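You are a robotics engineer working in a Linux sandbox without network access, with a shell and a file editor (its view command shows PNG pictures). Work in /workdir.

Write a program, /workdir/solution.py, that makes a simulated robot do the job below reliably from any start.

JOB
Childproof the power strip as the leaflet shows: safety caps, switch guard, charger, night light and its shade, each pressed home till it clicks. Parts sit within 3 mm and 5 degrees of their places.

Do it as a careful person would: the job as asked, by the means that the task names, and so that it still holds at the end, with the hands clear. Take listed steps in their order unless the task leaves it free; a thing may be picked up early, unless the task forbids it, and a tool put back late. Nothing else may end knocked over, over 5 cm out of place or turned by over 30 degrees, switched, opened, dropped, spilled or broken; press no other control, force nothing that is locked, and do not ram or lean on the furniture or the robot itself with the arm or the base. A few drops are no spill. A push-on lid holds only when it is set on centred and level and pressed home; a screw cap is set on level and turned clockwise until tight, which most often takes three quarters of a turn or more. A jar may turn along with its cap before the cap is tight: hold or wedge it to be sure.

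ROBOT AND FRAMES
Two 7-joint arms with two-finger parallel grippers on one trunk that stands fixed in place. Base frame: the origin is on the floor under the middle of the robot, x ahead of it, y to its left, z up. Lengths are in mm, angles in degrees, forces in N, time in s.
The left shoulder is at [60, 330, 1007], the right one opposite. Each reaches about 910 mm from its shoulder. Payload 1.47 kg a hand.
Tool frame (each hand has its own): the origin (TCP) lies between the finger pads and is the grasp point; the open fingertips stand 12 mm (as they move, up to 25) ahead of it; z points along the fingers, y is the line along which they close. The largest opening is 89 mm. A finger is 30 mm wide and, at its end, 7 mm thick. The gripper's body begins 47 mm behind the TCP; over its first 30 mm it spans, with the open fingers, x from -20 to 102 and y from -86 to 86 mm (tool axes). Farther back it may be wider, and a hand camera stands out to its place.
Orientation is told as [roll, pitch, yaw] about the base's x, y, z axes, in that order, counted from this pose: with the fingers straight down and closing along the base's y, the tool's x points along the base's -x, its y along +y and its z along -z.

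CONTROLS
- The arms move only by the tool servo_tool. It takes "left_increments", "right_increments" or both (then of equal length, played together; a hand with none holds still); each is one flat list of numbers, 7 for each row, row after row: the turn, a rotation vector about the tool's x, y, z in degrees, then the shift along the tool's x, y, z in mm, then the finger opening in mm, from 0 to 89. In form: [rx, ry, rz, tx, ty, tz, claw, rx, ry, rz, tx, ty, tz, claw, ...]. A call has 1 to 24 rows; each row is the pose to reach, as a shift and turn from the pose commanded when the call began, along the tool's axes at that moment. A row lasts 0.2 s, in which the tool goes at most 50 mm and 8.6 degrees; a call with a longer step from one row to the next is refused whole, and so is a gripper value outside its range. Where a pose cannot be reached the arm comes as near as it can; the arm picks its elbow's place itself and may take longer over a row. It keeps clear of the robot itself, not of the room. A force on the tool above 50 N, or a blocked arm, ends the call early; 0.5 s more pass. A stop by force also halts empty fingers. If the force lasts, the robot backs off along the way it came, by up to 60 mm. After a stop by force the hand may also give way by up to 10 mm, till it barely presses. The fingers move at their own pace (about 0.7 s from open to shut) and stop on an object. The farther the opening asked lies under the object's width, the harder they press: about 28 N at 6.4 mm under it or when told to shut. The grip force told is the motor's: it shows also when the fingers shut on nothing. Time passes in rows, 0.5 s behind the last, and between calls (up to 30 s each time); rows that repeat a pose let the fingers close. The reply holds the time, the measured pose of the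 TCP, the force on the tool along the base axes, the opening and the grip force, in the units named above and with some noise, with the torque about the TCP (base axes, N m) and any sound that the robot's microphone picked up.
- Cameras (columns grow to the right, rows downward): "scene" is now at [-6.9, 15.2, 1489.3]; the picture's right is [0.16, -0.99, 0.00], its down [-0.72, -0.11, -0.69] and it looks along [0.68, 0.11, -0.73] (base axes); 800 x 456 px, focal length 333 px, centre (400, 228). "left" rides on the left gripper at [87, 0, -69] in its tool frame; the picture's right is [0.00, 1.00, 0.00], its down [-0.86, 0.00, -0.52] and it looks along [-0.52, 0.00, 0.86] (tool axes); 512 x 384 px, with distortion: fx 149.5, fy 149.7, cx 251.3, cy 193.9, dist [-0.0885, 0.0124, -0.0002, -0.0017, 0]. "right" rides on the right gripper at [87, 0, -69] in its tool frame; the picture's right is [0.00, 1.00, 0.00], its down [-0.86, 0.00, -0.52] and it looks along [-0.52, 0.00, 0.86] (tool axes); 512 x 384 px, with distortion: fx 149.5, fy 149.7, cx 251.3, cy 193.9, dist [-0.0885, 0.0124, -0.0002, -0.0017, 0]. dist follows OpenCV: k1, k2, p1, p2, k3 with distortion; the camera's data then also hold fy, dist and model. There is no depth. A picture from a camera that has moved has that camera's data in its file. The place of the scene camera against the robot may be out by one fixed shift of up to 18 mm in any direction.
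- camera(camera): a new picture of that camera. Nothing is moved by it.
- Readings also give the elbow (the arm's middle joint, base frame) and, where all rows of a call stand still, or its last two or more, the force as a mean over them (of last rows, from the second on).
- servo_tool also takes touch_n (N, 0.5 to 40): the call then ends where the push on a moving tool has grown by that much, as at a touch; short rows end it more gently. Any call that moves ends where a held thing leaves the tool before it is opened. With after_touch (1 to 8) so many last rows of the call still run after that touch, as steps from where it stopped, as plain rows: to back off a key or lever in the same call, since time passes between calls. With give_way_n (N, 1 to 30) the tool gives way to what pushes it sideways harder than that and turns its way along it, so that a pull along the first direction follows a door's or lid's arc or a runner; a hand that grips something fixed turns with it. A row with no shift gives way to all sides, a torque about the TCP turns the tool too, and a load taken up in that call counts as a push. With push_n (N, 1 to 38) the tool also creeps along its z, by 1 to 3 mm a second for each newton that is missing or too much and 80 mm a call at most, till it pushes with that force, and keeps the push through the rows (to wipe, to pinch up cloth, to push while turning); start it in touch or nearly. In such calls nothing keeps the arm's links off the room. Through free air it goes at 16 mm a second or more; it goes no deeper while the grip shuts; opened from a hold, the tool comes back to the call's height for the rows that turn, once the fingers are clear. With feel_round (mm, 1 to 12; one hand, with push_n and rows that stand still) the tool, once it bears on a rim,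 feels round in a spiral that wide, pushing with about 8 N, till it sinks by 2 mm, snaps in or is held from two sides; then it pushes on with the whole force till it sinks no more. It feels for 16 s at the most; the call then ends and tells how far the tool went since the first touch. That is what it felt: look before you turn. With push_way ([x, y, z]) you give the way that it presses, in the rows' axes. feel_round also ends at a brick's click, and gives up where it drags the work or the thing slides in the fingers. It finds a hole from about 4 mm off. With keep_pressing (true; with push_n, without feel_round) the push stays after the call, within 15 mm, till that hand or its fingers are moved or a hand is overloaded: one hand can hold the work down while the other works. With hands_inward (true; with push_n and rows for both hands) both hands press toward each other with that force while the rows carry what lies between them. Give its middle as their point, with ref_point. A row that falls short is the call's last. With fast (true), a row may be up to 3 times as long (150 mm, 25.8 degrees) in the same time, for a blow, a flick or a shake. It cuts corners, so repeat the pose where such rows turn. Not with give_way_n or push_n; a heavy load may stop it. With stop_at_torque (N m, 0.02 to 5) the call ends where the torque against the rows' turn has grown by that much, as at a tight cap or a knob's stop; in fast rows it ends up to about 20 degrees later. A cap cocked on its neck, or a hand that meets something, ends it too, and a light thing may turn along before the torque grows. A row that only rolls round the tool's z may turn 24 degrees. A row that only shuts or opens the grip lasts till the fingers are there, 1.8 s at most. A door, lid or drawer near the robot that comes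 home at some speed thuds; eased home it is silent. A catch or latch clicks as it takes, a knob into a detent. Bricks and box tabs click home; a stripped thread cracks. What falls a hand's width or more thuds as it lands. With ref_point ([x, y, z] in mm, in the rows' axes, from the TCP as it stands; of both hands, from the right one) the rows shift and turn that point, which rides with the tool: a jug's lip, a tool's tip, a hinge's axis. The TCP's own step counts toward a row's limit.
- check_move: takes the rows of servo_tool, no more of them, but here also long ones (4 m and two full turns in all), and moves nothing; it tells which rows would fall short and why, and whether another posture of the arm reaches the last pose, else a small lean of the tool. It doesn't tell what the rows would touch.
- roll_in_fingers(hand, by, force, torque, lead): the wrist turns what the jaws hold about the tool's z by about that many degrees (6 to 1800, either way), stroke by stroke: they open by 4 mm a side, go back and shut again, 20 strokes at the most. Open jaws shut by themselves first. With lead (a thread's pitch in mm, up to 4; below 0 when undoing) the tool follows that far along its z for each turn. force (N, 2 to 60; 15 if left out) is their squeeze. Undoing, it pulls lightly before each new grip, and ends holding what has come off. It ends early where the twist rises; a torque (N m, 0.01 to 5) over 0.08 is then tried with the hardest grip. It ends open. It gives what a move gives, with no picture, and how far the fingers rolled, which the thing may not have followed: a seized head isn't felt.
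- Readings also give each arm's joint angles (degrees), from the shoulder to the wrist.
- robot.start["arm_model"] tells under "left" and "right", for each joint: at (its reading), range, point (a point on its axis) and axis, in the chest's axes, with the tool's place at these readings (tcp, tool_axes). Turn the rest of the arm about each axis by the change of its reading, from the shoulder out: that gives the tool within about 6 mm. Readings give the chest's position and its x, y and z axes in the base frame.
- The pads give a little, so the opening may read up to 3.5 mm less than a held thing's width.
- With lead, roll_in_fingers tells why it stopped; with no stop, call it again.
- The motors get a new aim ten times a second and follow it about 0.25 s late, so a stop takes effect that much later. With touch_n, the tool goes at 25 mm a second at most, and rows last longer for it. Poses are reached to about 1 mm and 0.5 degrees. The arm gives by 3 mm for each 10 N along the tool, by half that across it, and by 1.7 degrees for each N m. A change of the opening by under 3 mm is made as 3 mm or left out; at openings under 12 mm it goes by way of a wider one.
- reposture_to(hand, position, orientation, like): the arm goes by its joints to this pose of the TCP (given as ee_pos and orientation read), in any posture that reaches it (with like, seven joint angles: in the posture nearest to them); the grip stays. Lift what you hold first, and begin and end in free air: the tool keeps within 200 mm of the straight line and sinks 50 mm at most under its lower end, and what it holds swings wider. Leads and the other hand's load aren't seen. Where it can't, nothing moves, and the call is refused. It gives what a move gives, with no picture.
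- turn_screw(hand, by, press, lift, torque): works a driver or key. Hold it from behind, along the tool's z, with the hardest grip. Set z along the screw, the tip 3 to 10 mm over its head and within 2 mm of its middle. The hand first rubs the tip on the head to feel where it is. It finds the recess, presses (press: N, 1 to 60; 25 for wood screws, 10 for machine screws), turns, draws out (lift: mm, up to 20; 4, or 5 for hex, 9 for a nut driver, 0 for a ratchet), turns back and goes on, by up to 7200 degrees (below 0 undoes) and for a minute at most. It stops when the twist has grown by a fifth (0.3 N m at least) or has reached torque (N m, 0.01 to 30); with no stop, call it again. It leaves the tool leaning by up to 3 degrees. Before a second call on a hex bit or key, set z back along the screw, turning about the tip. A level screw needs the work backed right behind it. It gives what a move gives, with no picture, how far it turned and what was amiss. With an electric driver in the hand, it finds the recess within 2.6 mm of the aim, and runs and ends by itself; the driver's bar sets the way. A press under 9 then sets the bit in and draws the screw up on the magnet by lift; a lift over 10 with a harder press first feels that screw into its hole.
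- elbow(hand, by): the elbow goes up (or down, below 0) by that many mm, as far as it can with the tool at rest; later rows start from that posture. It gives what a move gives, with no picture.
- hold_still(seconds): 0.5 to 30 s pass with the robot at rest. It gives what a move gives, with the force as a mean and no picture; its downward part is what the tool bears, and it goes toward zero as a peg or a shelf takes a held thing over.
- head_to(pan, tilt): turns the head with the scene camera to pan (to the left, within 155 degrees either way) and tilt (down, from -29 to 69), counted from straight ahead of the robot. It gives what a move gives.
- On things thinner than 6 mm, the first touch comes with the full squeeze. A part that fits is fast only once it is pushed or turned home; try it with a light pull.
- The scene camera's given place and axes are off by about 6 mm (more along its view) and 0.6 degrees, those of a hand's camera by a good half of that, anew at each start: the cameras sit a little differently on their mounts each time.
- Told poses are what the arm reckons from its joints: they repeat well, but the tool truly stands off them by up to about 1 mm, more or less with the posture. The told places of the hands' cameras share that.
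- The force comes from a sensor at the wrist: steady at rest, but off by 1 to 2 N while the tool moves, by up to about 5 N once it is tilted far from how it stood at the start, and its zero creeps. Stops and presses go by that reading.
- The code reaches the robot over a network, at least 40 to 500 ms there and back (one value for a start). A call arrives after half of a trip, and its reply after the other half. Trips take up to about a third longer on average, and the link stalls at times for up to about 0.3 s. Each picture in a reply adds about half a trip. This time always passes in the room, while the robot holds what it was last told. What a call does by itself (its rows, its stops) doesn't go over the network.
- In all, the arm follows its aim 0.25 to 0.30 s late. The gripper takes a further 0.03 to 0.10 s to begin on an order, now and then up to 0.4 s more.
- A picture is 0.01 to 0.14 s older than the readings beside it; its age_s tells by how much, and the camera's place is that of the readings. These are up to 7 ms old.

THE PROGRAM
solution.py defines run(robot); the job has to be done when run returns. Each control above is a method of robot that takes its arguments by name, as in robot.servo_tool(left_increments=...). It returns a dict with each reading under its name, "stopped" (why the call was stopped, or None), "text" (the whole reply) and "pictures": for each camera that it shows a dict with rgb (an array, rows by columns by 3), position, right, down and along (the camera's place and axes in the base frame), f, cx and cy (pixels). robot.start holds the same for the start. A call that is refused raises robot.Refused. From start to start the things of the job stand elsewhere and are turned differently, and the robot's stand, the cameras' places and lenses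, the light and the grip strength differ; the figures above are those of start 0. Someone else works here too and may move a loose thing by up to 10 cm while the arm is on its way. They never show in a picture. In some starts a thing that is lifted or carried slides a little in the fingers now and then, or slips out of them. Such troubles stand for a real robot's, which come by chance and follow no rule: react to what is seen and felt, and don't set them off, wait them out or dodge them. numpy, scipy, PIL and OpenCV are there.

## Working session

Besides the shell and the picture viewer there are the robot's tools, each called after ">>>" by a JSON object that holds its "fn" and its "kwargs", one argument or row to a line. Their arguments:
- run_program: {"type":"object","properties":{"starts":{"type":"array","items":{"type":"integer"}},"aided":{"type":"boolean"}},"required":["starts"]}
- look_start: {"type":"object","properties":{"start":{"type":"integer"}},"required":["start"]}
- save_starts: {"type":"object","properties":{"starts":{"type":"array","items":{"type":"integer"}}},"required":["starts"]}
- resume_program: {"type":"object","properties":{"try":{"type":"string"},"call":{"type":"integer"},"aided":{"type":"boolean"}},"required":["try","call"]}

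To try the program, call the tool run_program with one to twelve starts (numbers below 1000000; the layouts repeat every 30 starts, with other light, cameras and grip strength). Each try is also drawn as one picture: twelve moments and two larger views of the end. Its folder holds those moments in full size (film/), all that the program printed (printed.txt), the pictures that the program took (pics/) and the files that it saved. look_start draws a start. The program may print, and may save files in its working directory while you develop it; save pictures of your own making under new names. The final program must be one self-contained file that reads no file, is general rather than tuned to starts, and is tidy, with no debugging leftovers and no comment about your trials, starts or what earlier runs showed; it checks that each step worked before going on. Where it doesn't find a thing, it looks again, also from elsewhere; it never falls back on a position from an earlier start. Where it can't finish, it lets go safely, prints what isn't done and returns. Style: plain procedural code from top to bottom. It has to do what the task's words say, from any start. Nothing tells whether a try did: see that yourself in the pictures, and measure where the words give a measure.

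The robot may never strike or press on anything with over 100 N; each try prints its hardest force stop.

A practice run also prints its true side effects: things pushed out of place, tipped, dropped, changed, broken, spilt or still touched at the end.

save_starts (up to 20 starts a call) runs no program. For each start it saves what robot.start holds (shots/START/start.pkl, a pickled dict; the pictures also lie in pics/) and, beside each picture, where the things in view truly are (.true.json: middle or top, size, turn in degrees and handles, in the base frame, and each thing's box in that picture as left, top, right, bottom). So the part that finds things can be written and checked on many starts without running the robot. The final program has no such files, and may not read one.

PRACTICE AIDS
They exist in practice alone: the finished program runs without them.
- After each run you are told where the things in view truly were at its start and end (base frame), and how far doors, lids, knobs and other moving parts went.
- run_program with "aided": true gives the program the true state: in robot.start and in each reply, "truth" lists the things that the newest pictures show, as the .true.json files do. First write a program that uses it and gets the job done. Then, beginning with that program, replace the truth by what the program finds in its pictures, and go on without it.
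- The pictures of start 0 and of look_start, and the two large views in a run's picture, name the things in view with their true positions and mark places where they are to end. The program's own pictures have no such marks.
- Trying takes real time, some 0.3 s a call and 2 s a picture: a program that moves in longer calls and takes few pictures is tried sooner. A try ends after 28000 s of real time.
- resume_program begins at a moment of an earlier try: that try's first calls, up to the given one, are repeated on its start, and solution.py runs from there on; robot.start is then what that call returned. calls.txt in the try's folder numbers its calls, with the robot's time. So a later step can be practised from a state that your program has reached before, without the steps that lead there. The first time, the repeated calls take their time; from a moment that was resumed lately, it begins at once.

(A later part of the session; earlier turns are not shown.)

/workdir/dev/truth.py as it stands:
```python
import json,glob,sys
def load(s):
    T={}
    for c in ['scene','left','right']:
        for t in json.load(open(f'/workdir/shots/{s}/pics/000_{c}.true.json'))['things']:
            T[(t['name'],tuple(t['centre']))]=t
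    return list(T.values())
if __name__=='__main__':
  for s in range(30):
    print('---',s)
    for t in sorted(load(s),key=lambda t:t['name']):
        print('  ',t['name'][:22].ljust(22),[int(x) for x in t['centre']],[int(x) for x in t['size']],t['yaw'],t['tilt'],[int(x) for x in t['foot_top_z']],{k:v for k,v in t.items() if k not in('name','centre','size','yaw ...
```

View /workdir/pics/m0.png

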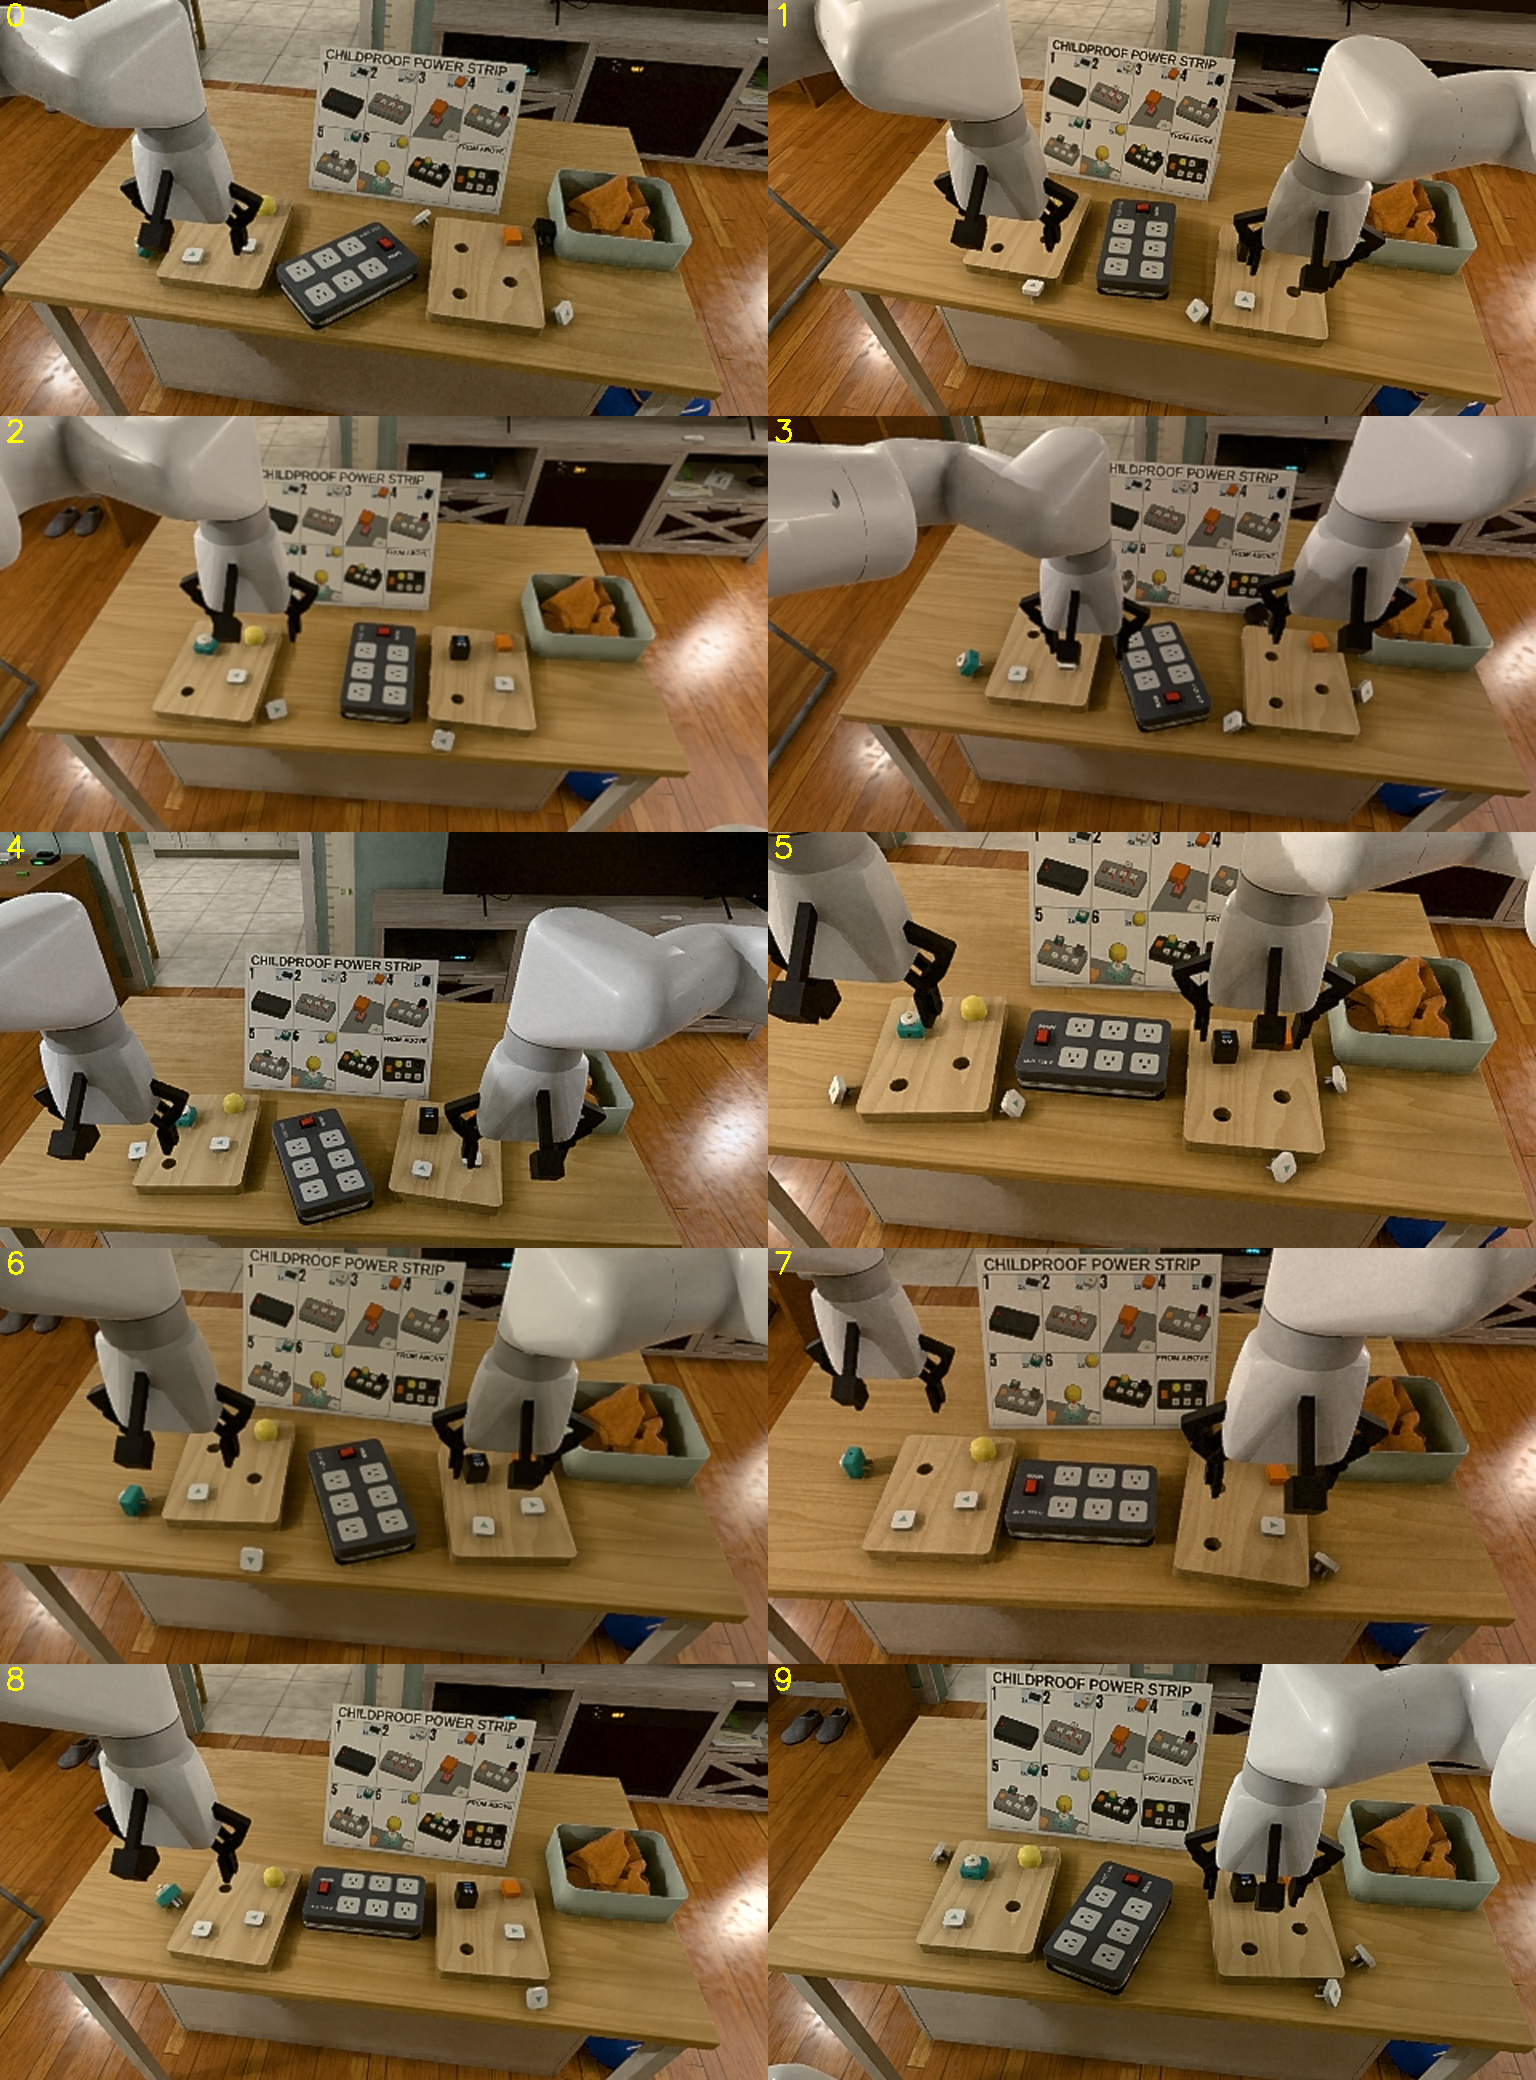

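```bash
cd /workdir; python3 dev/truth.py | tail -n +187 | grep -v -e "shade" -e "guard" | cut -c1-48,62-76 | awk '/^---/{printf "\n%s ", $0; next} {gsub(/outlet safety |plug-in |wall |plug parts /,""); gsub(/ +/," "); printf "%s;", $0}'; python3 - <<'E'
import sys; sys.path.insert(0,'dev')
from truth import load
import collections
C=collections.defaultdict(list)
for s in range(30):
    for t in load(s):
        C[(t['name'],t['tilt'],t['centre'][2])].append(s)
print()
for k in sorted(C): print(k,C[k] if len(C[k])<20 else len(C[k]))
E
```

```text
 left board [680, 370, 753] [200, 0 0 [740, 766] ; cap [654, 490, 753] [34, 36 [733, 773] ; cap [533, 501, 752] [34, 35 [728, 776] ; cap [605, -85, 761] [34, 30 [746, 777] ; cap [792, -243, 755] [34, 7 [732, 777] ; night light [725, 415, 775] [42, 40 [746, 805] ; power strip [664, 105, 767] [236, 0 0 [740, 795] ; right board [680, -130, 753] [200,.0 0 [740, 766]; charger [725, -85, 777] [38, 40 [746, 808] ;
--- 17  left board [623, 296, 753] [200, 0 0 [740, 766] ; cap [553, 349, 761] [34, 30 [746, 777] ; cap [588, 255, 761] [34, 3 [746, 777] ; cap [548, -300, 752] [34, 57 [729, 775] ; cap [476, -170, 752] [34, 57 [729, 775] ; night light [672, 336, 775] [42, 40 [746, 805] ; power strip [624, 72, 767] [236, 10 [740, 795] ; right board [632, -179, 753] [200,.0 0 [740, 766]; charger [683, -142, 777] [38, 0 [746, 808] ;
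--- 18  left board [656, 255, 753] [200, 0 0 [740, 766] ; cap [640, 378, 752] [34, 355 [728, 776] ; cap [623, 212, 761] [34, 3[746, 777] ; cap [604, -183, 761] [34, 0 0 [746, 777] ; cap [513, -199, 752] [34, 57 [729, 775] ; night light [866, 329, 761] [42, 4 90 [740, 782] ; power strip [636, -31, 767] [236, 0 0 [740, 795] ; right board [675, -234, 753] [200,.0 0 [740, 766]; charger [724, -193, 777] [38, 0 [746, 808] ;
--- 19  left board [630, 220, 753] [200, 0 0 [740, 766] ; cap [470, 276, 752] [34, 37 [729, 775] ; cap [609, 350, 752] [34, 357 [729, 775] ; cap [531, -160, 752] [34, 57 [729, 775] ; cap [678, -233, 761] [34, 0 [746, 777] ; night light [732, 355, 762] [42, 448 [727, 797] ; power strip [625, -1, 767] [236, 10 [740, 795] ; right board [630, -280, 753] [200,.0 0 [740, 766]; charger [601, -432, 760] [38, 90 [740, 780] ;
--- 20  cap [545, 363, 761] [34, 30 [746, 777] ; cap [619, 296, 761] [34, 3 [746, 777] ; cap [487, -154, 752] [34, 57 [729, 775] ; cap [613, -219, 761] [34, 0 0 [746, 777] ; night light [657, 407, 775] [42, 40 [746, 805] ; power strip [660, 70, 767] [236, 1 0 [740, 795] ; right board [640, -172, 753] [200,.0 0 [740, 766]; charger [623, -297, 759] [38, 90 [740, 778] ;
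--- 21  left board [630, 120, 753] [200, 0 0 [740, 766] ; cap [478, 101, 752] [34, 357 [729, 775] ; cap [707, 246, 752] [34, 357 [729, 775] ; cap [605, -518, 752] [34, 57 [729, 775] ; cap [538, -243, 752] [34, 0 57 [729, 775]; night light [448, 170, 761] [42, 40 [740, 782] ; power strip [718, -138, 767] [236,0 0 [740, 795] ; right board [630, -380, 753] [200,.0 0 [740, 766]; charger [675, -335, 777] [38, 0 [746, 808] ;
--- 22  left board [630, 370, 753] [200, 0 0 [740, 766] ; cap [497, 488, 753] [34, 36 [733, 773] ; cap [600, 325, 761] [34, 3[746, 777] ; cap [468, -160, 752] [34, 57 [729, 775] ; cap [571, -243, 752] [34, 57 [729, 775] ; night light [645, 497, 761] [42, 490 [740, 782] ; power strip [634, 119, 767] [236, 0 0 [740, 795] ; right board [630, -130, 753] [200,.0 0 [740, 766]; charger [675, -85, 777] [38, 40 [746, 808] ;
--- 23  cap [531, 362, 752] [34, 3 57 [729, 775] ; cap [662, 241, 761] [34, 3[746, 777] ; cap [590, -196, 761] [34, 0 [746, 777] ; cap [640, -284, 761] [34, 0 0 [746, 777] ; night light [734, 333, 775] [42, 40 [746, 805] ; power strip [659, 17, 767] [236, 10 0 [740, 795] ; right board [668, -237, 753] [200,.0 0 [740, 766]; charger [698, -398, 760] [38, 90 [740, 780] ;
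--- 24  left board [602, 269, 753] [200, 0 0 [740, 766] ; cap [526, 312, 761] [34, 30 [746, 777] ; cap [759, 342, 752] [34, 357 [729, 775] ; cap [545, -187, 761] [34, 0 [746, 777] ; cap [468, -273, 752] [34, 57 [729, 775] ; night light [570, 446, 765] [42, 435 [729, 801] ; power strip [696, 14, 767] [236, 10 0 [740, 795] ; right board [620, -231, 753] [200,.0 0 [740, 766]; charger [665, -186, 777] [38, 0 [746, 808] ;
--- 25  cap [530, 448, 752] [34, 3 57 [729, 775] ; cap [528, 310, 752] [34, 37 [729, 775] ; cap [597, -21, 761] [34, 30 [746, 777] ; cap [643, -111, 761] [34, 0 0 [746, 777] ; night light [879, 435, 761] [42, 4 90 [740, 782] ; power strip [710, 170, 767] [236, 0 0 [740, 795] ; charger [717, -20, 777] [38, 40 [746, 808] ;
--- 26  cap [604, 415, 761] [34, 30 [746, 777] ; cap [646, 492, 753] [34, 36 [733, 773] ; cap [546, -24, 752] [34, 35 [728, 776] ; cap [622, -194, 761] [34, 0 0 [746, 777] ; night light [545, 216, 761] [42, 40 [740, 782] ; power strip [710, 120, 767] [236, 0 0 [740, 795] ; right board [652, -149, 753] [200,.0 0 [740, 766]; charger [697, -105, 777] [38, 0 [746, 808] ;
--- 27  left board [638, 290, 753] [200, 0 0 [740, 766] ; cap [465, 371, 752] [34, 35 [728, 776] ; cap [615, 242, 761] [34, 3 [746, 777] ; cap [491, -110, 752] [34, 55 [728, 776] ; cap [639, -341, 752] [34, 0 57 [729, 775]; night light [677, 341, 775] [42, 40 [746, 805] ; power strip [611, -8, 767] [236, 10 [740, 795] ; charger [684, -167, 777] [38, 0 [746, 808] ;
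--- 28  left board [630, 270, 753] [200, 0 0 [740, 766] ; cap [541, 385, 752] [34, 3 57 [729, 775] ; cap [600, 225, 761] [34, 3[746, 777] ; cap [538, -101, 755] [34, 0 67 [732, 777]; cap [608, -358, 752] [34, 57 [729, 775] ; night light [626, 434, 761] [42, 40 [740, 782] ; power strip [667, 68, 767] [236, 10 0 [740, 795] ; right board [630, -230, 753] [200,.0 0 [740, 766]; charger [687, -78, 759] [38, 4 90 [740, 778] ;
--- 29  left board [630, 420, 753] [200, 0 0 [740, 766] ; cap [484, 312, 752] [34, 37 [729, 775] ; cap [577, 545, 753] [34, 36 [733, 773] ; cap [544, -26, 761] [34, 30 [746, 777] ; cap [619, -202, 752] [34, 57 [729, 775] ; night light [675, 465, 775] [42, 40 [746, 805] ; power strip [660, 170, 767] [236, 0 0 [740, 795] ; right board [618, -73, 753] [200, 0 0 [740, 766] ; charger [664, -28, 777] [38, 40 [746, 808] ;
('left plug parts board', 0, 753.0) 25
('night light shade', 0, 782.0) 30
('outlet safety cap', 0, 761.0) 54
('outlet safety cap', 4, 761.0) [15]
('outlet safety cap', 14, 753.0) [4]
('outlet safety cap', 16, 753.0) [1, 12, 16, 22, 26, 29]
('outlet safety cap', 55, 752.0) [0, 1, 3, 5, 6, 8, 14, 16, 18, 26, 27, 27]
('outlet safety cap', 57, 752.0) 44
('outlet safety cap', 67, 755.0) [16, 28]
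('plug-in night light', 0, 775.0) [2, 4, 5, 9, 10, 11, 12, 15, 16, 17, 20, 23, 27, 29]
('plug-in night light', 46, 762.0) [0, 3]
('plug-in night light', 48, 762.0) [8, 19]
('plug-in night light', 90, 761.0) [1, 6, 13, 14, 18, 21, 22, 25, 26, 28]
('plug-in night light', 90, 762.0) [7]
('plug-in night light', 135, 765.0) [24]
('power strip', 0, 767.0) 30
('right plug parts board', 0, 753.0) 22
('switch guard', 0, 775.0) 30
('wall charger', 0, 777.0) 22
('wall charger', 77, 764.0) [3]
('wall charger', 90, 759.0) [7, 10, 20, 28]
('wall charger', 90, 760.0) [19, 23]
('wall charger', 90, 761.0) [0]
```

```bash
cd /workdir; python3 - <<'E'
import pickle,cv2,numpy as np
for s in range(30):
    S=pickle.load(open(f'shots/{s}/start.pkl','rb'));p=S['pictures']['scene']
    print(s,p['position'],p['f'],S['head pan, tilt'] if 'head pan, tilt' in S else '',S['left_ee_pos'],S['right_ee_pos'],S['pictures']['left']['f'],S['pictures']['left']['cx'],S['pictures']['left']['dist'][:2],S['chest position'][2])
p=pickle.load(open(f'shots/7/start.pkl','rb'))['pictures']['scene']['rgb']
a=cv2.resize(p[55:185,305:475],None,fx=6,fy=6,interpolation=cv2.INTER_CUBIC)
cv2.imwrite('pics/a.png',a[:,:,::-1])
E
```

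```text
0 [  -6.9   15.2 1489.3] 332.9 [9.1, 46.7] [459.2, 273.1, 1022.8] [376.6, -575.2, 1067.9] 149.5 251.3 [-0.0885  0.0124] 1007.1
1 [  -9.4   19.6 1486.8] 308.1 [11.9, 48.2] [396.8, 239.3, 1053.1] [449.6, -110.9, 1008.9] 149.5 251.3 [-0.0885  0.0124] 1007.0
2 [ -10.7    8.1 1483. ] 284.1 [5.0, 50.5] [425.4, 182.0, 1053.1] [459.2, -657.4, 1073.7] 149.5 251.3 [-0.0885  0.0124] 1006.8
3 [ -11.6   12.8 1482.5] 292.4 [8.1, 50.8] [441.0, 140.7, 996.5] [436.5, -154.4, 1059.6] 149.5 251.3 [-0.0885  0.0124] 1007.0
4 [8.0000e-01 5.6000e+00 1.5003e+03] 324.7 [3.1, 40.4] [436.1, 309.0, 1056.3] [438.8, -147.3, 1048.2] 149.5 251.3 [-0.0885  0.0124] 1007.0
5 [ -10.7   10.1 1483.2] 378.9 [6.3, 50.5] [376.3, 269.5, 1103.2] [455.6, -80.5, 1035.2] 149.5 251.3 [-0.0885  0.0124] 1007.2
6 [ -10.7    9.9 1483.2] 332.0 [6.1, 50.4] [400.7, 231.7, 1054.0] [446.2, -122.5, 1014.0] 149.5 251.3 [-0.0885  0.0124] 1006.9
7 [  -9.7    4.  1483.9] 358.2 [2.5, 50.0] [558.2, 301.4, 1015.7] [372.0, -123.0, 1083.1] 149.5 251.3 [-0.0885  0.0124] 1007.0
8 [ -10.8   12.7 1483.4] 296.4 [7.9, 50.3] [385.7, 254.8, 1087.6] [466.1, -647.8, 1008.1] 149.5 251.3 [-0.0885  0.0124] 1006.9
9 [ -11.5   11.8 1482.4] 339.8 [7.5, 50.9] [311.5, 641.9, 1049.1] [452.9, -95.0, 1004.8] 149.5 251.3 [-0.0885  0.0124] 1006.9
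10 [ -10.3   -4.9 1483.2] 363.9 [-3.0, 50.4] [428.3, 175.5, 1045.5] [362.8, -145.8, 1089.0] 149.5 251.3 [-0.0885  0.0124] 1006.9
11 [-8.7000e+00  1.0000e+00  1.4851e+03] 281.2 [0.6, 49.2] [416.5, 201.3, 1046.1] [414.3, -205.7, 1074.9] 149.5 251.3 [-0.0885  0.0124] 1006.8
12 [ -10.1    5.  1483.4] 354.7 [3.1, 50.3] [375.2, 111.5, 1079.9] [419.0, -196.2, 1078.6] 149.5 251.3 [-0.0885  0.0124] 1006.9
13 [ -10.9   17.6 1484.3] 294.7 [10.9, 49.7] [418.6, 273.0, 1041.3] [397.8, -544.7, 1069.0] 149.5 251.3 [-0.0885  0.0124] 1007.1
14 [  -9.6   -5.  1484.2] 298.8 [-3.1, 49.8] [439.6, 144.6, 995.4] [404.3, -225.3, 1043.1] 149.5 251.3 [-0.0885  0.0124] 1006.9
15 [ -10.9   16.9 1484.3] 285.8 [10.5, 49.7] [419.8, 194.1, 1066.3] [376.2, -576.5, 1072.5] 149.5 251.3 [-0.0885  0.0124] 1007.0
16 [  -9.3   24.2 1488.6] 288.3 [14.6, 47.1] [388.6, 250.9, 1072.6] [454.9, -84.5, 1043.9] 149.5 251.3 [-0.0885  0.0124] 1007.1
17 [  -9.1   -6.3 1484.8] 279.2 [-3.8, 49.4] [398.6, 235.3, 1080.5] [431.1, -167.9, 1075.9] 149.5 251.3 [-0.0885  0.0124] 1007.0
18 [  -9.6   10.3 1484.7] 315.1 [6.3, 49.5] [429.9, 170.9, 1025.0] [467.7, -215.6, 1003.0] 149.5 251.3 [-0.0885  0.0124] 1006.8
19 [ -10.5   -3.6 1482.9] 371.0 [-2.3, 50.6] [441.6, 138.2, 1002.9] [430.2, -170.6, 996.9] 149.5 251.3 [-0.0885  0.0124] 1007.0
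20 [  -9.     2.7 1484.7] 287.4 [1.7, 49.5] [334.5, 621.9, 1062.0] [420.9, -191.9, 1066.7] 149.5 251.3 [-0.0885  0.0124] 1007.0
21 [ -16.3  -22.4 1479.3] 331.3 [-14.6, 52.9] [453.3, 91.8, 1010.0] [432.1, -287.5, 1044.6] 149.5 251.3 [-0.0885  0.0124] 1006.9
22 [ -12.4   13.8 1481.7] 338.4 [8.8, 51.3] [464.1, 264.3, 1011.2] [371.1, -126.2, 1100.5] 149.5 251.3 [-0.0885  0.0124] 1006.7
23 [  -6.8    5.1 1488. ] 301.8 [3.1, 47.5] [446.6, 672.0, 1033.2] [436.7, -152.6, 1039.9] 149.5 251.3 [-0.0885  0.0124] 1006.9
24 [ -11.2   13.5 1483.2] 343.9 [8.5, 50.4] [469.6, 233.6, 1013.1] [436.6, -152.9, 1017.1] 149.5 251.3 [-0.0885  0.0124] 1007.0
25 [  -6.8   16.5 1489.8] 341.9 [9.8, 46.4] [377.7, 267.4, 1103.3] [404.8, -533.3, 1027.6] 149.5 251.3 [-0.0885  0.0124] 1007.0
26 [  -7.8   14.4 1488. ] 372.5 [8.7, 47.5] [410.0, 215.5, 1091.4] [450.5, -104.9, 1050.4] 149.5 251.3 [-0.0885  0.0124] 1007.0
27 [ -13.1   -3.8 1479.6] 299.3 [-2.5, 52.7] [436.5, 153.7, 1000.3] [352.4, -603.8, 1091.8] 149.5 251.3 [-0.0885  0.0124] 1007.0
28 [  -8.4    7.2 1485.9] 343.6 [4.4, 48.8] [367.6, 133.9, 1078.3] [440.1, -143.8, 1001.9] 149.5 251.3 [-0.0885  0.0124] 1007.1
29 [ -10.6   25.3 1487.1] 311.7 [15.5, 48.0] [483.8, 454.6, 1096.7] [460.6, -43.0, 1007.5] 149.5 251.3 [-0.0885  0.0124] 1007.0
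```

View /workdir/pics/a.png

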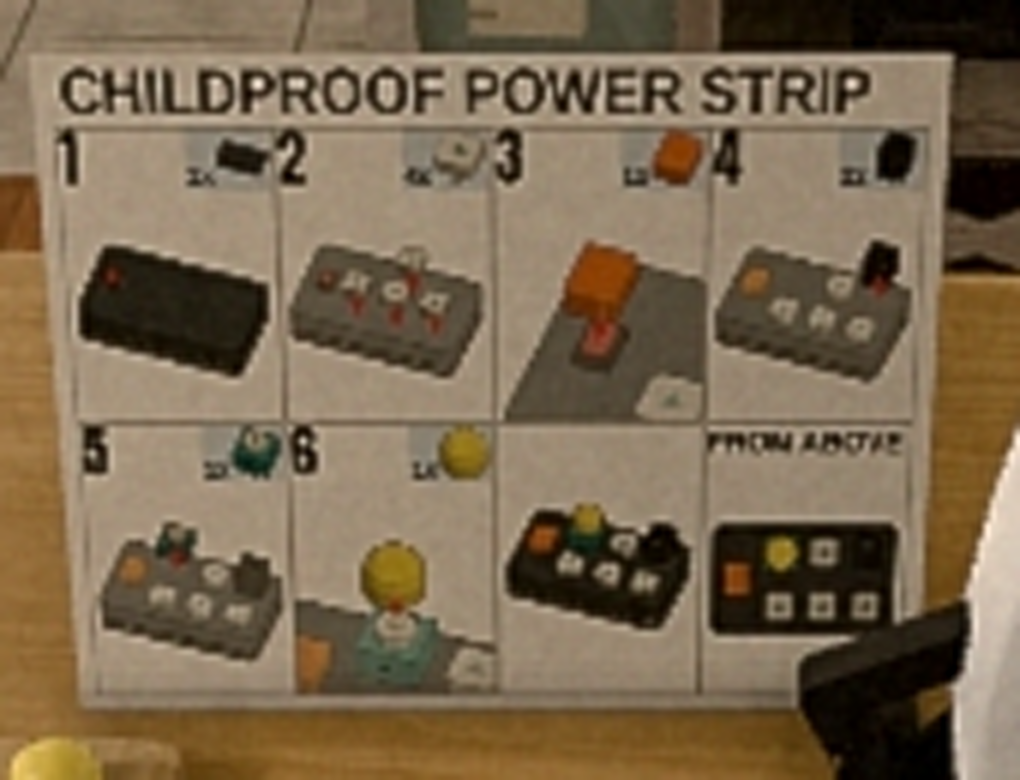

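```bash
cd /workdir; cat > dev/x0.py <<'E'
import numpy as np, pickle, os, sys, time
from scipy.spatial.transform import Rotation as Rot
R0=np.diag([-1.,1,-1])
def ori(rpy): return Rot.from_euler('xyz',rpy,degrees=True).as_matrix()@R0
def rpy(R): return Rot.from_matrix(R@R0).as_euler('xyz',degrees=True)
def rv(axis,deg): return Rot.from_rotvec(np.array(axis,float)/np.linalg.norm(axis)*np.radians(deg)).as_matrix()
S={}
def pose(h): return np.array(S['r'][h+'_ee_pos']),ori(S['r'][h+'_orientation'])
def brief(h):
    r=S['r'];print('  ',round(r['t'],1),h,r[h+'_ee_pos'],r[h+'_orientation'],'F',r[h+'_force'],'T',r[h+'_wrist_torque'],'w',r[h+'_grip_width'],r[h+'_grasp_force'],'stop',r['stopped'],{k:v for k,v in r.items() if 'sound' in k or 'heard' in k})
def move(robot,h,p,R,g,step=45,n=None,**kw):
    for it in range(6):
        p0,Rc=pose(h)
        d=Rc.T@(np.array(p,float)-p0); w=Rot.from_matrix(Rc.T@R).as_rotvec(degrees=True)
        m=max(1,int(np.ceil(max(np.linalg.norm(d)/step,np.linalg.norm(w)/8))),n or 1)
        rows=[]
        for i in range(1,min(m,24)+1): rows+=list(w*i/m)+list(d*i/m)+[g]
        S['r']=robot.servo_tool(**{h+'_increments':[float(x) for x in rows]},**kw)
        if m<=24 or S['r']['stopped']: break
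    brief(h)
    return S['r']
def tool(yaw,pitch=0): # pitch>0: fingers point away from the camera side
    return rv([0,0,1],yaw)@rv([0,1,0],-pitch)@R0
def view(robot,h,target,R,dist,off=0):
    c=np.array([87,0,-69.]);a=rv([0,1,0],off)@np.array([-.52,0,.855])
    p=np.array(target)-R@(c+a*dist)
    move(robot,h,p,R,89)
    return robot.camera(camera=h)
E
cat dev/x0.py > solution.py; cat >> solution.py <<'E'
def run(robot):
    S['r']=robot.start
    print(os.getcwd(),sys.version,os.listdir('.'))
    print(robot.start.get('truth'))
    r=view(robot,'left',[674,121,790],tool(0,0),230)
    print({k:(v if k!='pictures' else list(v)) for k,v in S['r'].items()})
    print({k:(v if k!='pictures' else list(v)) for k,v in r.items()})
    view(robot,'left',[674,121,790],tool(0,0),140,20)
    view(robot,'left',[674,121,790],tool(-40,0),130,20)
    move(robot,'left',[700,200,950],tool(0,30),89)
    move(robot,'left',[880,170,960],tool(0,85),89); robot.camera(camera='left')
    move(robot,'left',[650,400,900],tool(0,0),89)
    view(robot,'left',[680,515,762],tool(0,0),140,20)
    view(robot,'left',[680,515,762],tool(60,0),140,20)
    view(robot,'left',[680,515,762],tool(-40,0),140,20)
    view(robot,'left',[655,415,770],tool(0,0),110,20)
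    view(robot,'left',[815,320,782],tool(0,15),130,0)
    view(robot,'right',[654,-262,752],tool(0,0),150,20)
    view(robot,'right',[654,-262,752],tool(0,0),115,20)
    view(robot,'right',[654,-262,752],tool(-60,0),125,20)
    view(robot,'right',[654,-262,752],tool(-120,0),125,20)
    view(robot,'right',[815,-200,775],tool(0,20),140,0)
    print(robot.check_move(right_increments=[0,0,0,-200,0,0,89]))
    for f in (lambda:robot.head_to(pan=0,tilt=45),lambda:robot.hold_still(seconds=0.5),lambda:robot.reposture_to(hand='right',position=[500,-300,950],orientation=[0,0,170])):
        r=f();print({k:(v if k!='pictures' else list(v)) for k,v in r.items()})
E
```

```text
(no output)
```

>>> {"fn": "run_program", "kwargs": {
  "starts": [0],
  "aided": true
}}

```text
start 0: the program ran to its end; ended at 42 s after 34 calls; force stops 0; side effects: none; picture: runs/004_start0/film.png
truly, at the start (base frame, mm): power strip middle [674.0, 121.0, 767.0], turned 134.0 degrees; outlet safety cap middle [655.0, 415.0, 761.0], turned -86.0 degrees; outlet safety cap middle [700.0, 325.0, 761.0], turned 3.0 degrees; outlet safety cap middle [857.0, -7.0, 752.0], turned -30.0 degrees; outlet safety cap middle [654.0, -262.0, 752.0], turned 56.0 degrees; switch guard middle [815.0, -180.0, 775.0], turned -78.0 degrees; wall charger middle [847.0, -249.0, 761.0], turned -88.0 degrees; plug-in night light middle [680.0, 515.0, 762.0], turned 23.0 degrees; night light shade middle [815.0, 320.0, 782.0], turned -90.0 degrees; left plug parts board middle [730.0, 370.0, 753.0], turned -90.0 degrees
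truly, at the end (base frame, mm): power strip middle [674.0, 121.0, 767.0], turned 134.0 degrees; outlet safety cap middle [655.0, 415.0, 761.0], turned -86.0 degrees; outlet safety cap middle [700.0, 325.0, 761.0], turned 3.0 degrees; outlet safety cap middle [857.0, -7.0, 752.0], turned -30.0 degrees; outlet safety cap middle [654.0, -262.0, 752.0], turned 56.0 degrees; switch guard middle [815.0, -180.0, 775.0], turned -78.0 degrees; wall charger middle [847.0, -249.0, 761.0], turned -88.0 degrees; plug-in night light middle [680.0, 515.0, 762.0], turned 23.0 degrees; night light shade middle [815.0, 320.0, 782.0], turned -90.0 degrees; left plug parts board middle [730.0, 370.0, 753.0], turned -90.0 degrees; power strip leaflet middle [1019.0, 43.0, 873.0], turned -92.0 degrees; right plug parts board middle [730.0, -130.0, 753.0], turned -90.0 degrees
, -14.8, 0.1], 'left_force': [0.1, -0.1, 0.2], 'left_wrist_torque': [0.01, 0.02, 0.0], 'left_grip_width': 88.7, 'left_grasp_force': 0.1, 'left_joint angles': [-25.6, 88.2, 95.3, 48.1, -97.7, 81.4, -157.2], 'left_elbow': [346.7, 408.7, 1020.9], 'right_ee_pos': [500.3, -299.7, 950.0], 'right_orientation': [-0.2, 0.2, 170.1], 'right_force': [-0.1, 0.4, -0.8], 'right_wrist_torque': [-0.05, -0.01, 0.0], 'right_grip_width': 88.7, 'right_grasp_force': 0.2, 'right_joint angles': [17.9, -4.6, -13.7, 124.9, -1.1, 59.3, 14.6], 'right_elbow': [90.2, -333.0, 1303.0], 'chest position': [-0.1, -0.1, 1007.1], 'chest axes': [[1.0, 0.0, 0.0], [0.0, 1.0, 0.0], [0.0, 0.0, 1.0]], 'head pan, tilt': [0.0, 44.9], 'truth': [{'name': 'power strip', 'centre': [674.0, 121.0, 767.0], 'size': [236.0, 140.0, 55.0], 'yaw': 134.0, 'tilt': 0, 'foot_top_z': [740.0, 795.0]}, {'name': 'outlet safety cap', 'centre': [655.0, 415.0, 761.0], 'size': [34.0,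 36.0, 31.0], 'yaw': -86.0, 'tilt': 0, 'foot_top_z': [746.0, 777.0]}, {'name': 'outlet safety cap', 'centre': [700.0, 325.0, 761.0], 'size': [34.0, 36.0, 31.0], 'yaw': 3.0, 'tilt': 0, 'foot_top_z': [746.0, 777.0]}, {'name': 'outlet safety cap', 'centre': [857.0, -7.0, 752.0], 'size': [34.0, 36.0, 31.0], 'yaw': -30.0, 'tilt': 55, 'foot_top_z': [728.0, 776.0]}, {'name': 'outlet safety cap', 'centre': [654.0, -262.0, 752.0], 'size': [34.0, 36.0, 31.0], 'yaw': 56.0, 'tilt': 57, 'foot_top_z': [729.0, 775.0]}, {'name': 'switch guard', 'centre': [815.0, -180.0, 775.0], 'size': [30.0, 38.0, 18.0], 'yaw': -78.0, 'tilt': 0, 'foot_top_z': [766.0, 784.0]}, {'name': 'wall charger', 'centre': [847.0, -249.0, 761.0], 'size': [38.0, 40.0, 62.0], 'yaw': -88.0, 'tilt': 90, 'foot_top_z': [740.0, 782.0]}, {'name': 'plug-in night light', 'centre': [680.0, 515.0, 762.0], 'size': [42.0, 44.0, 59.0], 'yaw': 23.0, 'tilt': 46, 'foot_top_z': [726.0, 799.0]}, {'name': 'night light shade', 'centre': [815.0, 320.0, 782.0], 'size': [42.0, 42.0, 33.0], 'yaw': -90.0, 'tilt': 0, 'foot_top_z': [766.0, 799.0]}, {'name': 'left plug parts board', 'centre': [730.0, 370.0, 753.0], 'size': [200.0, 260.0, 26.0], 'yaw': -90.0, 'tilt': 0, 'foot_top_z': [740.0, 766.0]}, {'name': 'power strip leaflet', 'centre': [1019.0, 43.0, 873.0], 'size': [420.0, 193.0, 265.0], 'yaw': -92.0, 'tilt': 0, 'foot_top_z': [740.0, 1005.0]}, {'name': 'right plug parts board', 'centre': [730.0, -130.0, 753.0], 'size': [200.0, 260.0, 26.0], 'yaw': -90.0, 'tilt': 0, 'foot_top_z': [740.0, 766.0]}], 'pictures': []}
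```

```bash
cd /workdir; ls runs/004_start0 runs/004_start0/pics | tr '\n' ' '; cut -c1-700 runs/004_start0/printed.txt | grep -v "^\[{'name" | head -40; head -8 runs/004_start0/calls.txt | cut -c1-200
```

```text
runs/004_start0: calls.txt film film.png pics printed.txt solution.py  runs/004_start0/pics: 000_left.json 000_left.png 000_right.json 000_right.png 000_scene.json 000_scene.png 002_left.json 002_left.png 004_left.json 004_left.png 007_left.json 007_left.png 011_left.json 011_left.png 015_left.json 015_left.png 017_left.json 017_left.png 020_left.json 020_left.png 022_left.json 022_left.png 024_left.json 024_left.png 027_right.json 027_right.png 029_right.json 029_right.png 031_right.json 031_right.png 034_right.json 034_right.png 036_right.json 036_right.png /workdir/runs/004_start0 3.13.15 (main, Aug  5 2026, 12:25:43) [GCC 15.3.0] ['.link', 'solution.py', 'printed.txt', 'pics']
   1.8 left [641.2, 122.0, 918.2] [0.2, 0.1, 0.0] F [0.5, 0.0, 0.3] T [-0.01, 0.06, 0.0] w 88.7 0.0 stop None {}
{'stopped': None, 'text': "t: 1.8\nleft_ee_pos: [641.2, 122.0, 918.2]\nleft_orientation: [0.2, 0.1, 0.0]\nleft_force: [0.5, 0.0, 0.3]\nleft_wrist_torque: [-0.01, 0.06, 0.0]\nleft_grip_width: 88.7\nleft_grasp_force: 0.0\nleft_joint angles: [49.0, 37.7, -41.0, 81.3, 25.1, 70.4, -174.6]\nleft_elbow: [223.9, 194.1, 1214.1]\nright_ee_pos: [376.6, -574.9, 1067.9]\nright_orientation: [0.0, 0.0, 0.0]\nright_force: [0.1, 0.0, -0.3]\nright_wrist_torque: [0.0, 0.0, 0.0]\nright_grip_width: 88.7\nright_grasp_force: 0.0\nright_joint angles: [-48.3, -15.6, 9.1, 116.3, 2.5, 79.1, 140.0]\nright_elbow: [47.0, -302.9, 1302.9]\nleft joints allow a turn about the tool's z of: [0.0, -360.0]\nchest position: [-0.1
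{'stopped': None, 'text': 'taken', 'taken': '', 'truth': [{'name': 'power strip', 'centre': [674.0, 121.0, 767.0], 'size': [236.0, 140.0, 55.0], 'yaw': 134.0, 'tilt': 0, 'foot_top_z': [740.0, 795.0]}, {'name': 'outlet safety cap', 'centre': [655.0, 415.0, 761.0], 'size': [34.0, 36.0, 31.0], 'yaw': -86.0, 'tilt': 0, 'foot_top_z': [746.0, 777.0]}, {'name': 'outlet safety cap', 'centre': [700.0, 325.0, 761.0], 'size': [34.0, 36.0, 31.0], 'yaw': 3.0, 'tilt': 0, 'foot_top_z': [746.0, 777.0]}, {'name': 'outlet safety cap', 'centre': [857.0, -7.0, 752.0], 'size': [34.0, 36.0, 31.0], 'yaw': -30.0, 'tilt': 55, 'foot_top_z': [728.0, 776.0]}, {'name': 'outlet safety cap', 'centre': [654.0, -262.0, 752.
   4.0 left [733.6, 118.9, 859.5] [0.0, 0.0, 0.0] F [0.0, 0.1, -0.1] T [-0.01, 0.01, 0.0] w 88.7 0.0 stop None {}
   6.6 left [722.8, 86.4, 849.4] [-0.3, -0.2, -34.0] F [0.2, -0.1, 0.1] T [0.01, 0.03, 0.0] w 88.7 0.1 stop None {}
   9.3 left [700.7, 201.9, 949.8] [0.0, -29.8, 0.0] F [0.3, -0.5, 0.4] T [0.06, 0.06, 0.05] w 88.7 0.1 stop None {}
   12.2 left [879.8, 170.3, 960.2] [2.9, -85.2, -2.9] F [0.6, -0.5, 1.2] T [0.0, 0.18, 0.09] w 88.7 0.0 stop None {}
   15.9 left [649.9, 398.8, 899.2] [0.0, -0.2, -0.1] F [0.1, 0.2, 0.1] T [-0.03, 0.02, 0.0] w 88.7 0.0 stop None {}
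   17.4 left [739.1, 515.8, 830.8] [-0.3, 0.1, 0.1] F [0.4, -0.1, 0.5] T [0.02, 0.06, 0.01] w 88.7 0.0 stop None {}
   19.8 left [709.9, 566.5, 831.3] [0.1, -0.2, 60.1] F [-0.3, -0.5, 0.4] T [0.07, -0.05, -0.01] w 88.7 0.1 stop None {}
   23.1 left [719.5, 506.8, 829.8] [0.1, -0.1, -6.2] F [-0.1, 0.1, 0.2] T [-0.02, -0.02, 0.0] w 88.7 0.1 stop None {}
   24.5 left [720.4, 415.3, 809.0] [0.4, -0.1, -0.2] F [-0.2, 0.2, 0.0] T [-0.02, -0.03, 0.0] w 88.7 0.1 stop None {}
   26.0 left [822.4, 321.3, 828.5] [-0.2, -14.7, 0.3] F [0.0, 0.1, 0.3] T [0.0, 0.0, 0.01] w 88.7 0.0 stop None {}
   29.4 right [710.9, -261.2, 829.7] [0.0, 0.2, 0.0] F [0.3, 0.4, -1.1] T [-0.05, 0.05, 0.0] w 88.7 0.0 stop None {}
   31.1 right [719.7, -262.2, 797.8] [0.0, -0.2, 0.0] F [0.1, 0.2, -0.5] T [-0.03, 0.01, 0.0] w 88.7 0.1 stop None {}
   32.7 right [706.0, -282.4, 801.2] [0.0, -0.2, -23.3] F [0.1, -0.3, -0.8] T [0.04, 0.03, 0.01] w 88.7 0.1 stop None {}
   34.4 right [705.7, -283.0, 799.7] [0.1, -0.1, -23.3] F [-0.1, 0.4, -0.3] T [-0.06, -0.02, 0.0] w 88.7 0.0 stop None {}
   36.0 right [810.3, -200.6, 827.5] [-0.1, -19.8, -0.2] F [-0.1, 0.0, -0.5] T [0.0, -0.05, -0.02] w 88.7 0.1 stop None {}
{'stopped': None, 'text': 'right hand would fall short: row 1 (row 1: joint 7 at its end (1 is at the shoulder); short by 161.0 mm and 0.0 degrees; no clear posture reaches the last pose from here)', 'right hand would fall short': 'row 1 (row 1: joint 7 at its end (1 is at the shoulder); short by 161.0 mm and 0.0 degrees; no clear posture reaches the last pose from here)', 'truth': [{'name': 'power strip', 'centre': [674.0, 121.0, 767.0], 'size': [236.0, 140.0, 55.0], 'yaw': 134.0, 'tilt': 0, 'foot_top_z': [740.0, 795.0]}, {'name': 'outlet safety cap', 'centre': [655.0, 415.0, 761.0], 'size': [34.0, 36.0,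 31.0], 'yaw': -86.0, 'tilt': 0, 'foot_top_z': [746.0, 777.0]}, {'name': 'outlet safety 
{'stopped': None, 'text': 't: 37.4\nleft_ee_pos: [822.6, 320.2, 828.4]\nleft_orientation: [-0.2, -14.8, 0.1]\nleft_force: [-0.1, -0.2, 0.2]\nleft_wrist_torque: [0.03, 0.0, 0.01]\nleft_grip_width: 88.7\nleft_grasp_force: 0.1\nleft_joint angles: [-25.6, 88.2, 95.3, 48.1, -97.7, 81.4, -157.2]\nleft_elbow: [346.7, 408.7, 1020.9]\nright_ee_pos: [810.2, -200.1, 827.2]\nright_orientation: [0.0, -19.9, -0.2]\nright_force: [-0.1, 0.0, -0.4]\nright_wrist_torque: [0.01, -0.04, -0.01]\nright_grip_width: 88.7\nright_grasp_force: 0.0\nright_joint angles: [43.8, 90.3, -95.7, 59.2, 98.4, 75.5, 164.5]\nright_elbow: [308.0, -165.1, 1011.0]\nchest position: [-0.1, -0.1, 1007.1]\nchest axes: [[1.0, 0.0, 0.0], [
{'stopped': None, 'text': 't: 38.4\nleft_ee_pos: [822.5, 320.1, 828.4]\nleft_orientation: [-0.2, -14.8, 0.1]\nleft_force: [0.0, -0.3, 0.2]\nleft_mean force: [-0.05, -0.24, 0.19]\nleft_wrist_torque: [0.04, 0.01, 0.01]\nleft_grip_width: 88.7\nleft_grasp_force: 0.1\nleft_joint angles: [-25.6, 88.2, 95.3, 48.1, -97.7, 81.4, -157.2]\nleft_elbow: [346.7, 408.7, 1020.9]\nright_ee_pos: [810.2, -200.1, 827.3]\nright_orientation: [0.0, -19.9, -0.2]\nright_force: [-0.1, -0.2, -0.4]\nright_mean force: [-0.13, -0.03, -0.36]\nright_wrist_torque: [0.04, -0.03, 0.0]\nright_grip_width: 88.7\nright_grasp_force: 0.0\nright_joint angles: [43.8, 90.3, -95.7, 59.2, 98.4, 75.5, 164.5]\nright_elbow: [308.0, -165.1,
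{'stopped': None, 'text': 't: 42.2\nleft_ee_pos: [822.5, 320.2, 828.5]\nleft_orientation: [-0.2, -14.8, 0.1]\nleft_force: [0.1, -0.1, 0.2]\nleft_wrist_torque: [0.01, 0.02, 0.0]\nleft_grip_width: 88.7\nleft_grasp_force: 0.1\nleft_joint angles: [-25.6, 88.2, 95.3, 48.1, -97.7, 81.4, -157.2]\nleft_elbow: [346.7, 408.7, 1020.9]\nright_ee_pos: [500.3, -299.7, 950.0]\nright_orientation: [-0.2, 0.2, 170.1]\nright_force: [-0.1, 0.4, -0.8]\nright_wrist_torque: [-0.05, -0.01, 0.0]\nright_grip_width: 88.7\nright_grasp_force: 0.2\nright_joint angles: [17.9, -4.6, -13.7, 124.9, -1.1, 59.3, 14.6]\nright_elbow: [90.2, -333.0, 1303.0]\nchest position: [-0.1, -0.1, 1007.1]\nchest axes: [[1.0, 0.0, 0.0], [0.0
1 1.8 s servo_tool
2 1.9 s camera
3 4.0 s servo_tool
4 4.0 s camera
5 6.6 s servo_tool
6 6.7 s camera
7 9.3 s servo_tool
8 12.2 s servo_tool
```

```bash
cd /workdir; cat > dev/mos.py <<'E'
import cv2,sys,numpy as np,glob,os
def mos(files,out,cols=3,scale=1.0,crop=None):
    ims=[]
    for f in files:
        im=cv2.imread(f)
        if crop: im=im[crop[1]:crop[3],crop[0]:crop[2]]
        im=cv2.resize(im,None,fx=scale,fy=scale,interpolation=cv2.INTER_CUBIC).copy()
        cv2.putText(im,os.path.basename(f)[:-4],(3,14),0,.5,(0,255,255),1);ims.append(im)
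    h=max(i.shape[0] for i in ims);w=max(i.shape[1] for i in ims)
    ims=[cv2.copyMakeBorder(i,0,h-i.shape[0],0,w-i.shape[1],0) for i in ims]
    while len(ims)%cols: ims.append(np.zeros_like(ims[0]))
    cv2.imwrite(out,np.vstack([np.hstack(ims[i:i+cols]) for i in range(0,len(ims),cols)]))
E
python3 - <<'E'
import sys;sys.path.insert(0,'dev')
from mos import *
d='runs/004_start0/pics/'
mos([d+x+'.png' for x in ['004_left','011_left']],'pics/a.png',2,1.9,(40,0,470,330))
mos([d+x+'.png' for x in ['015_left','017_left','022_left','024_left','029_right','036_right']],'pics/b.png',3,2.6,(150,60,360,270))
E
```

```text
(no output)
```

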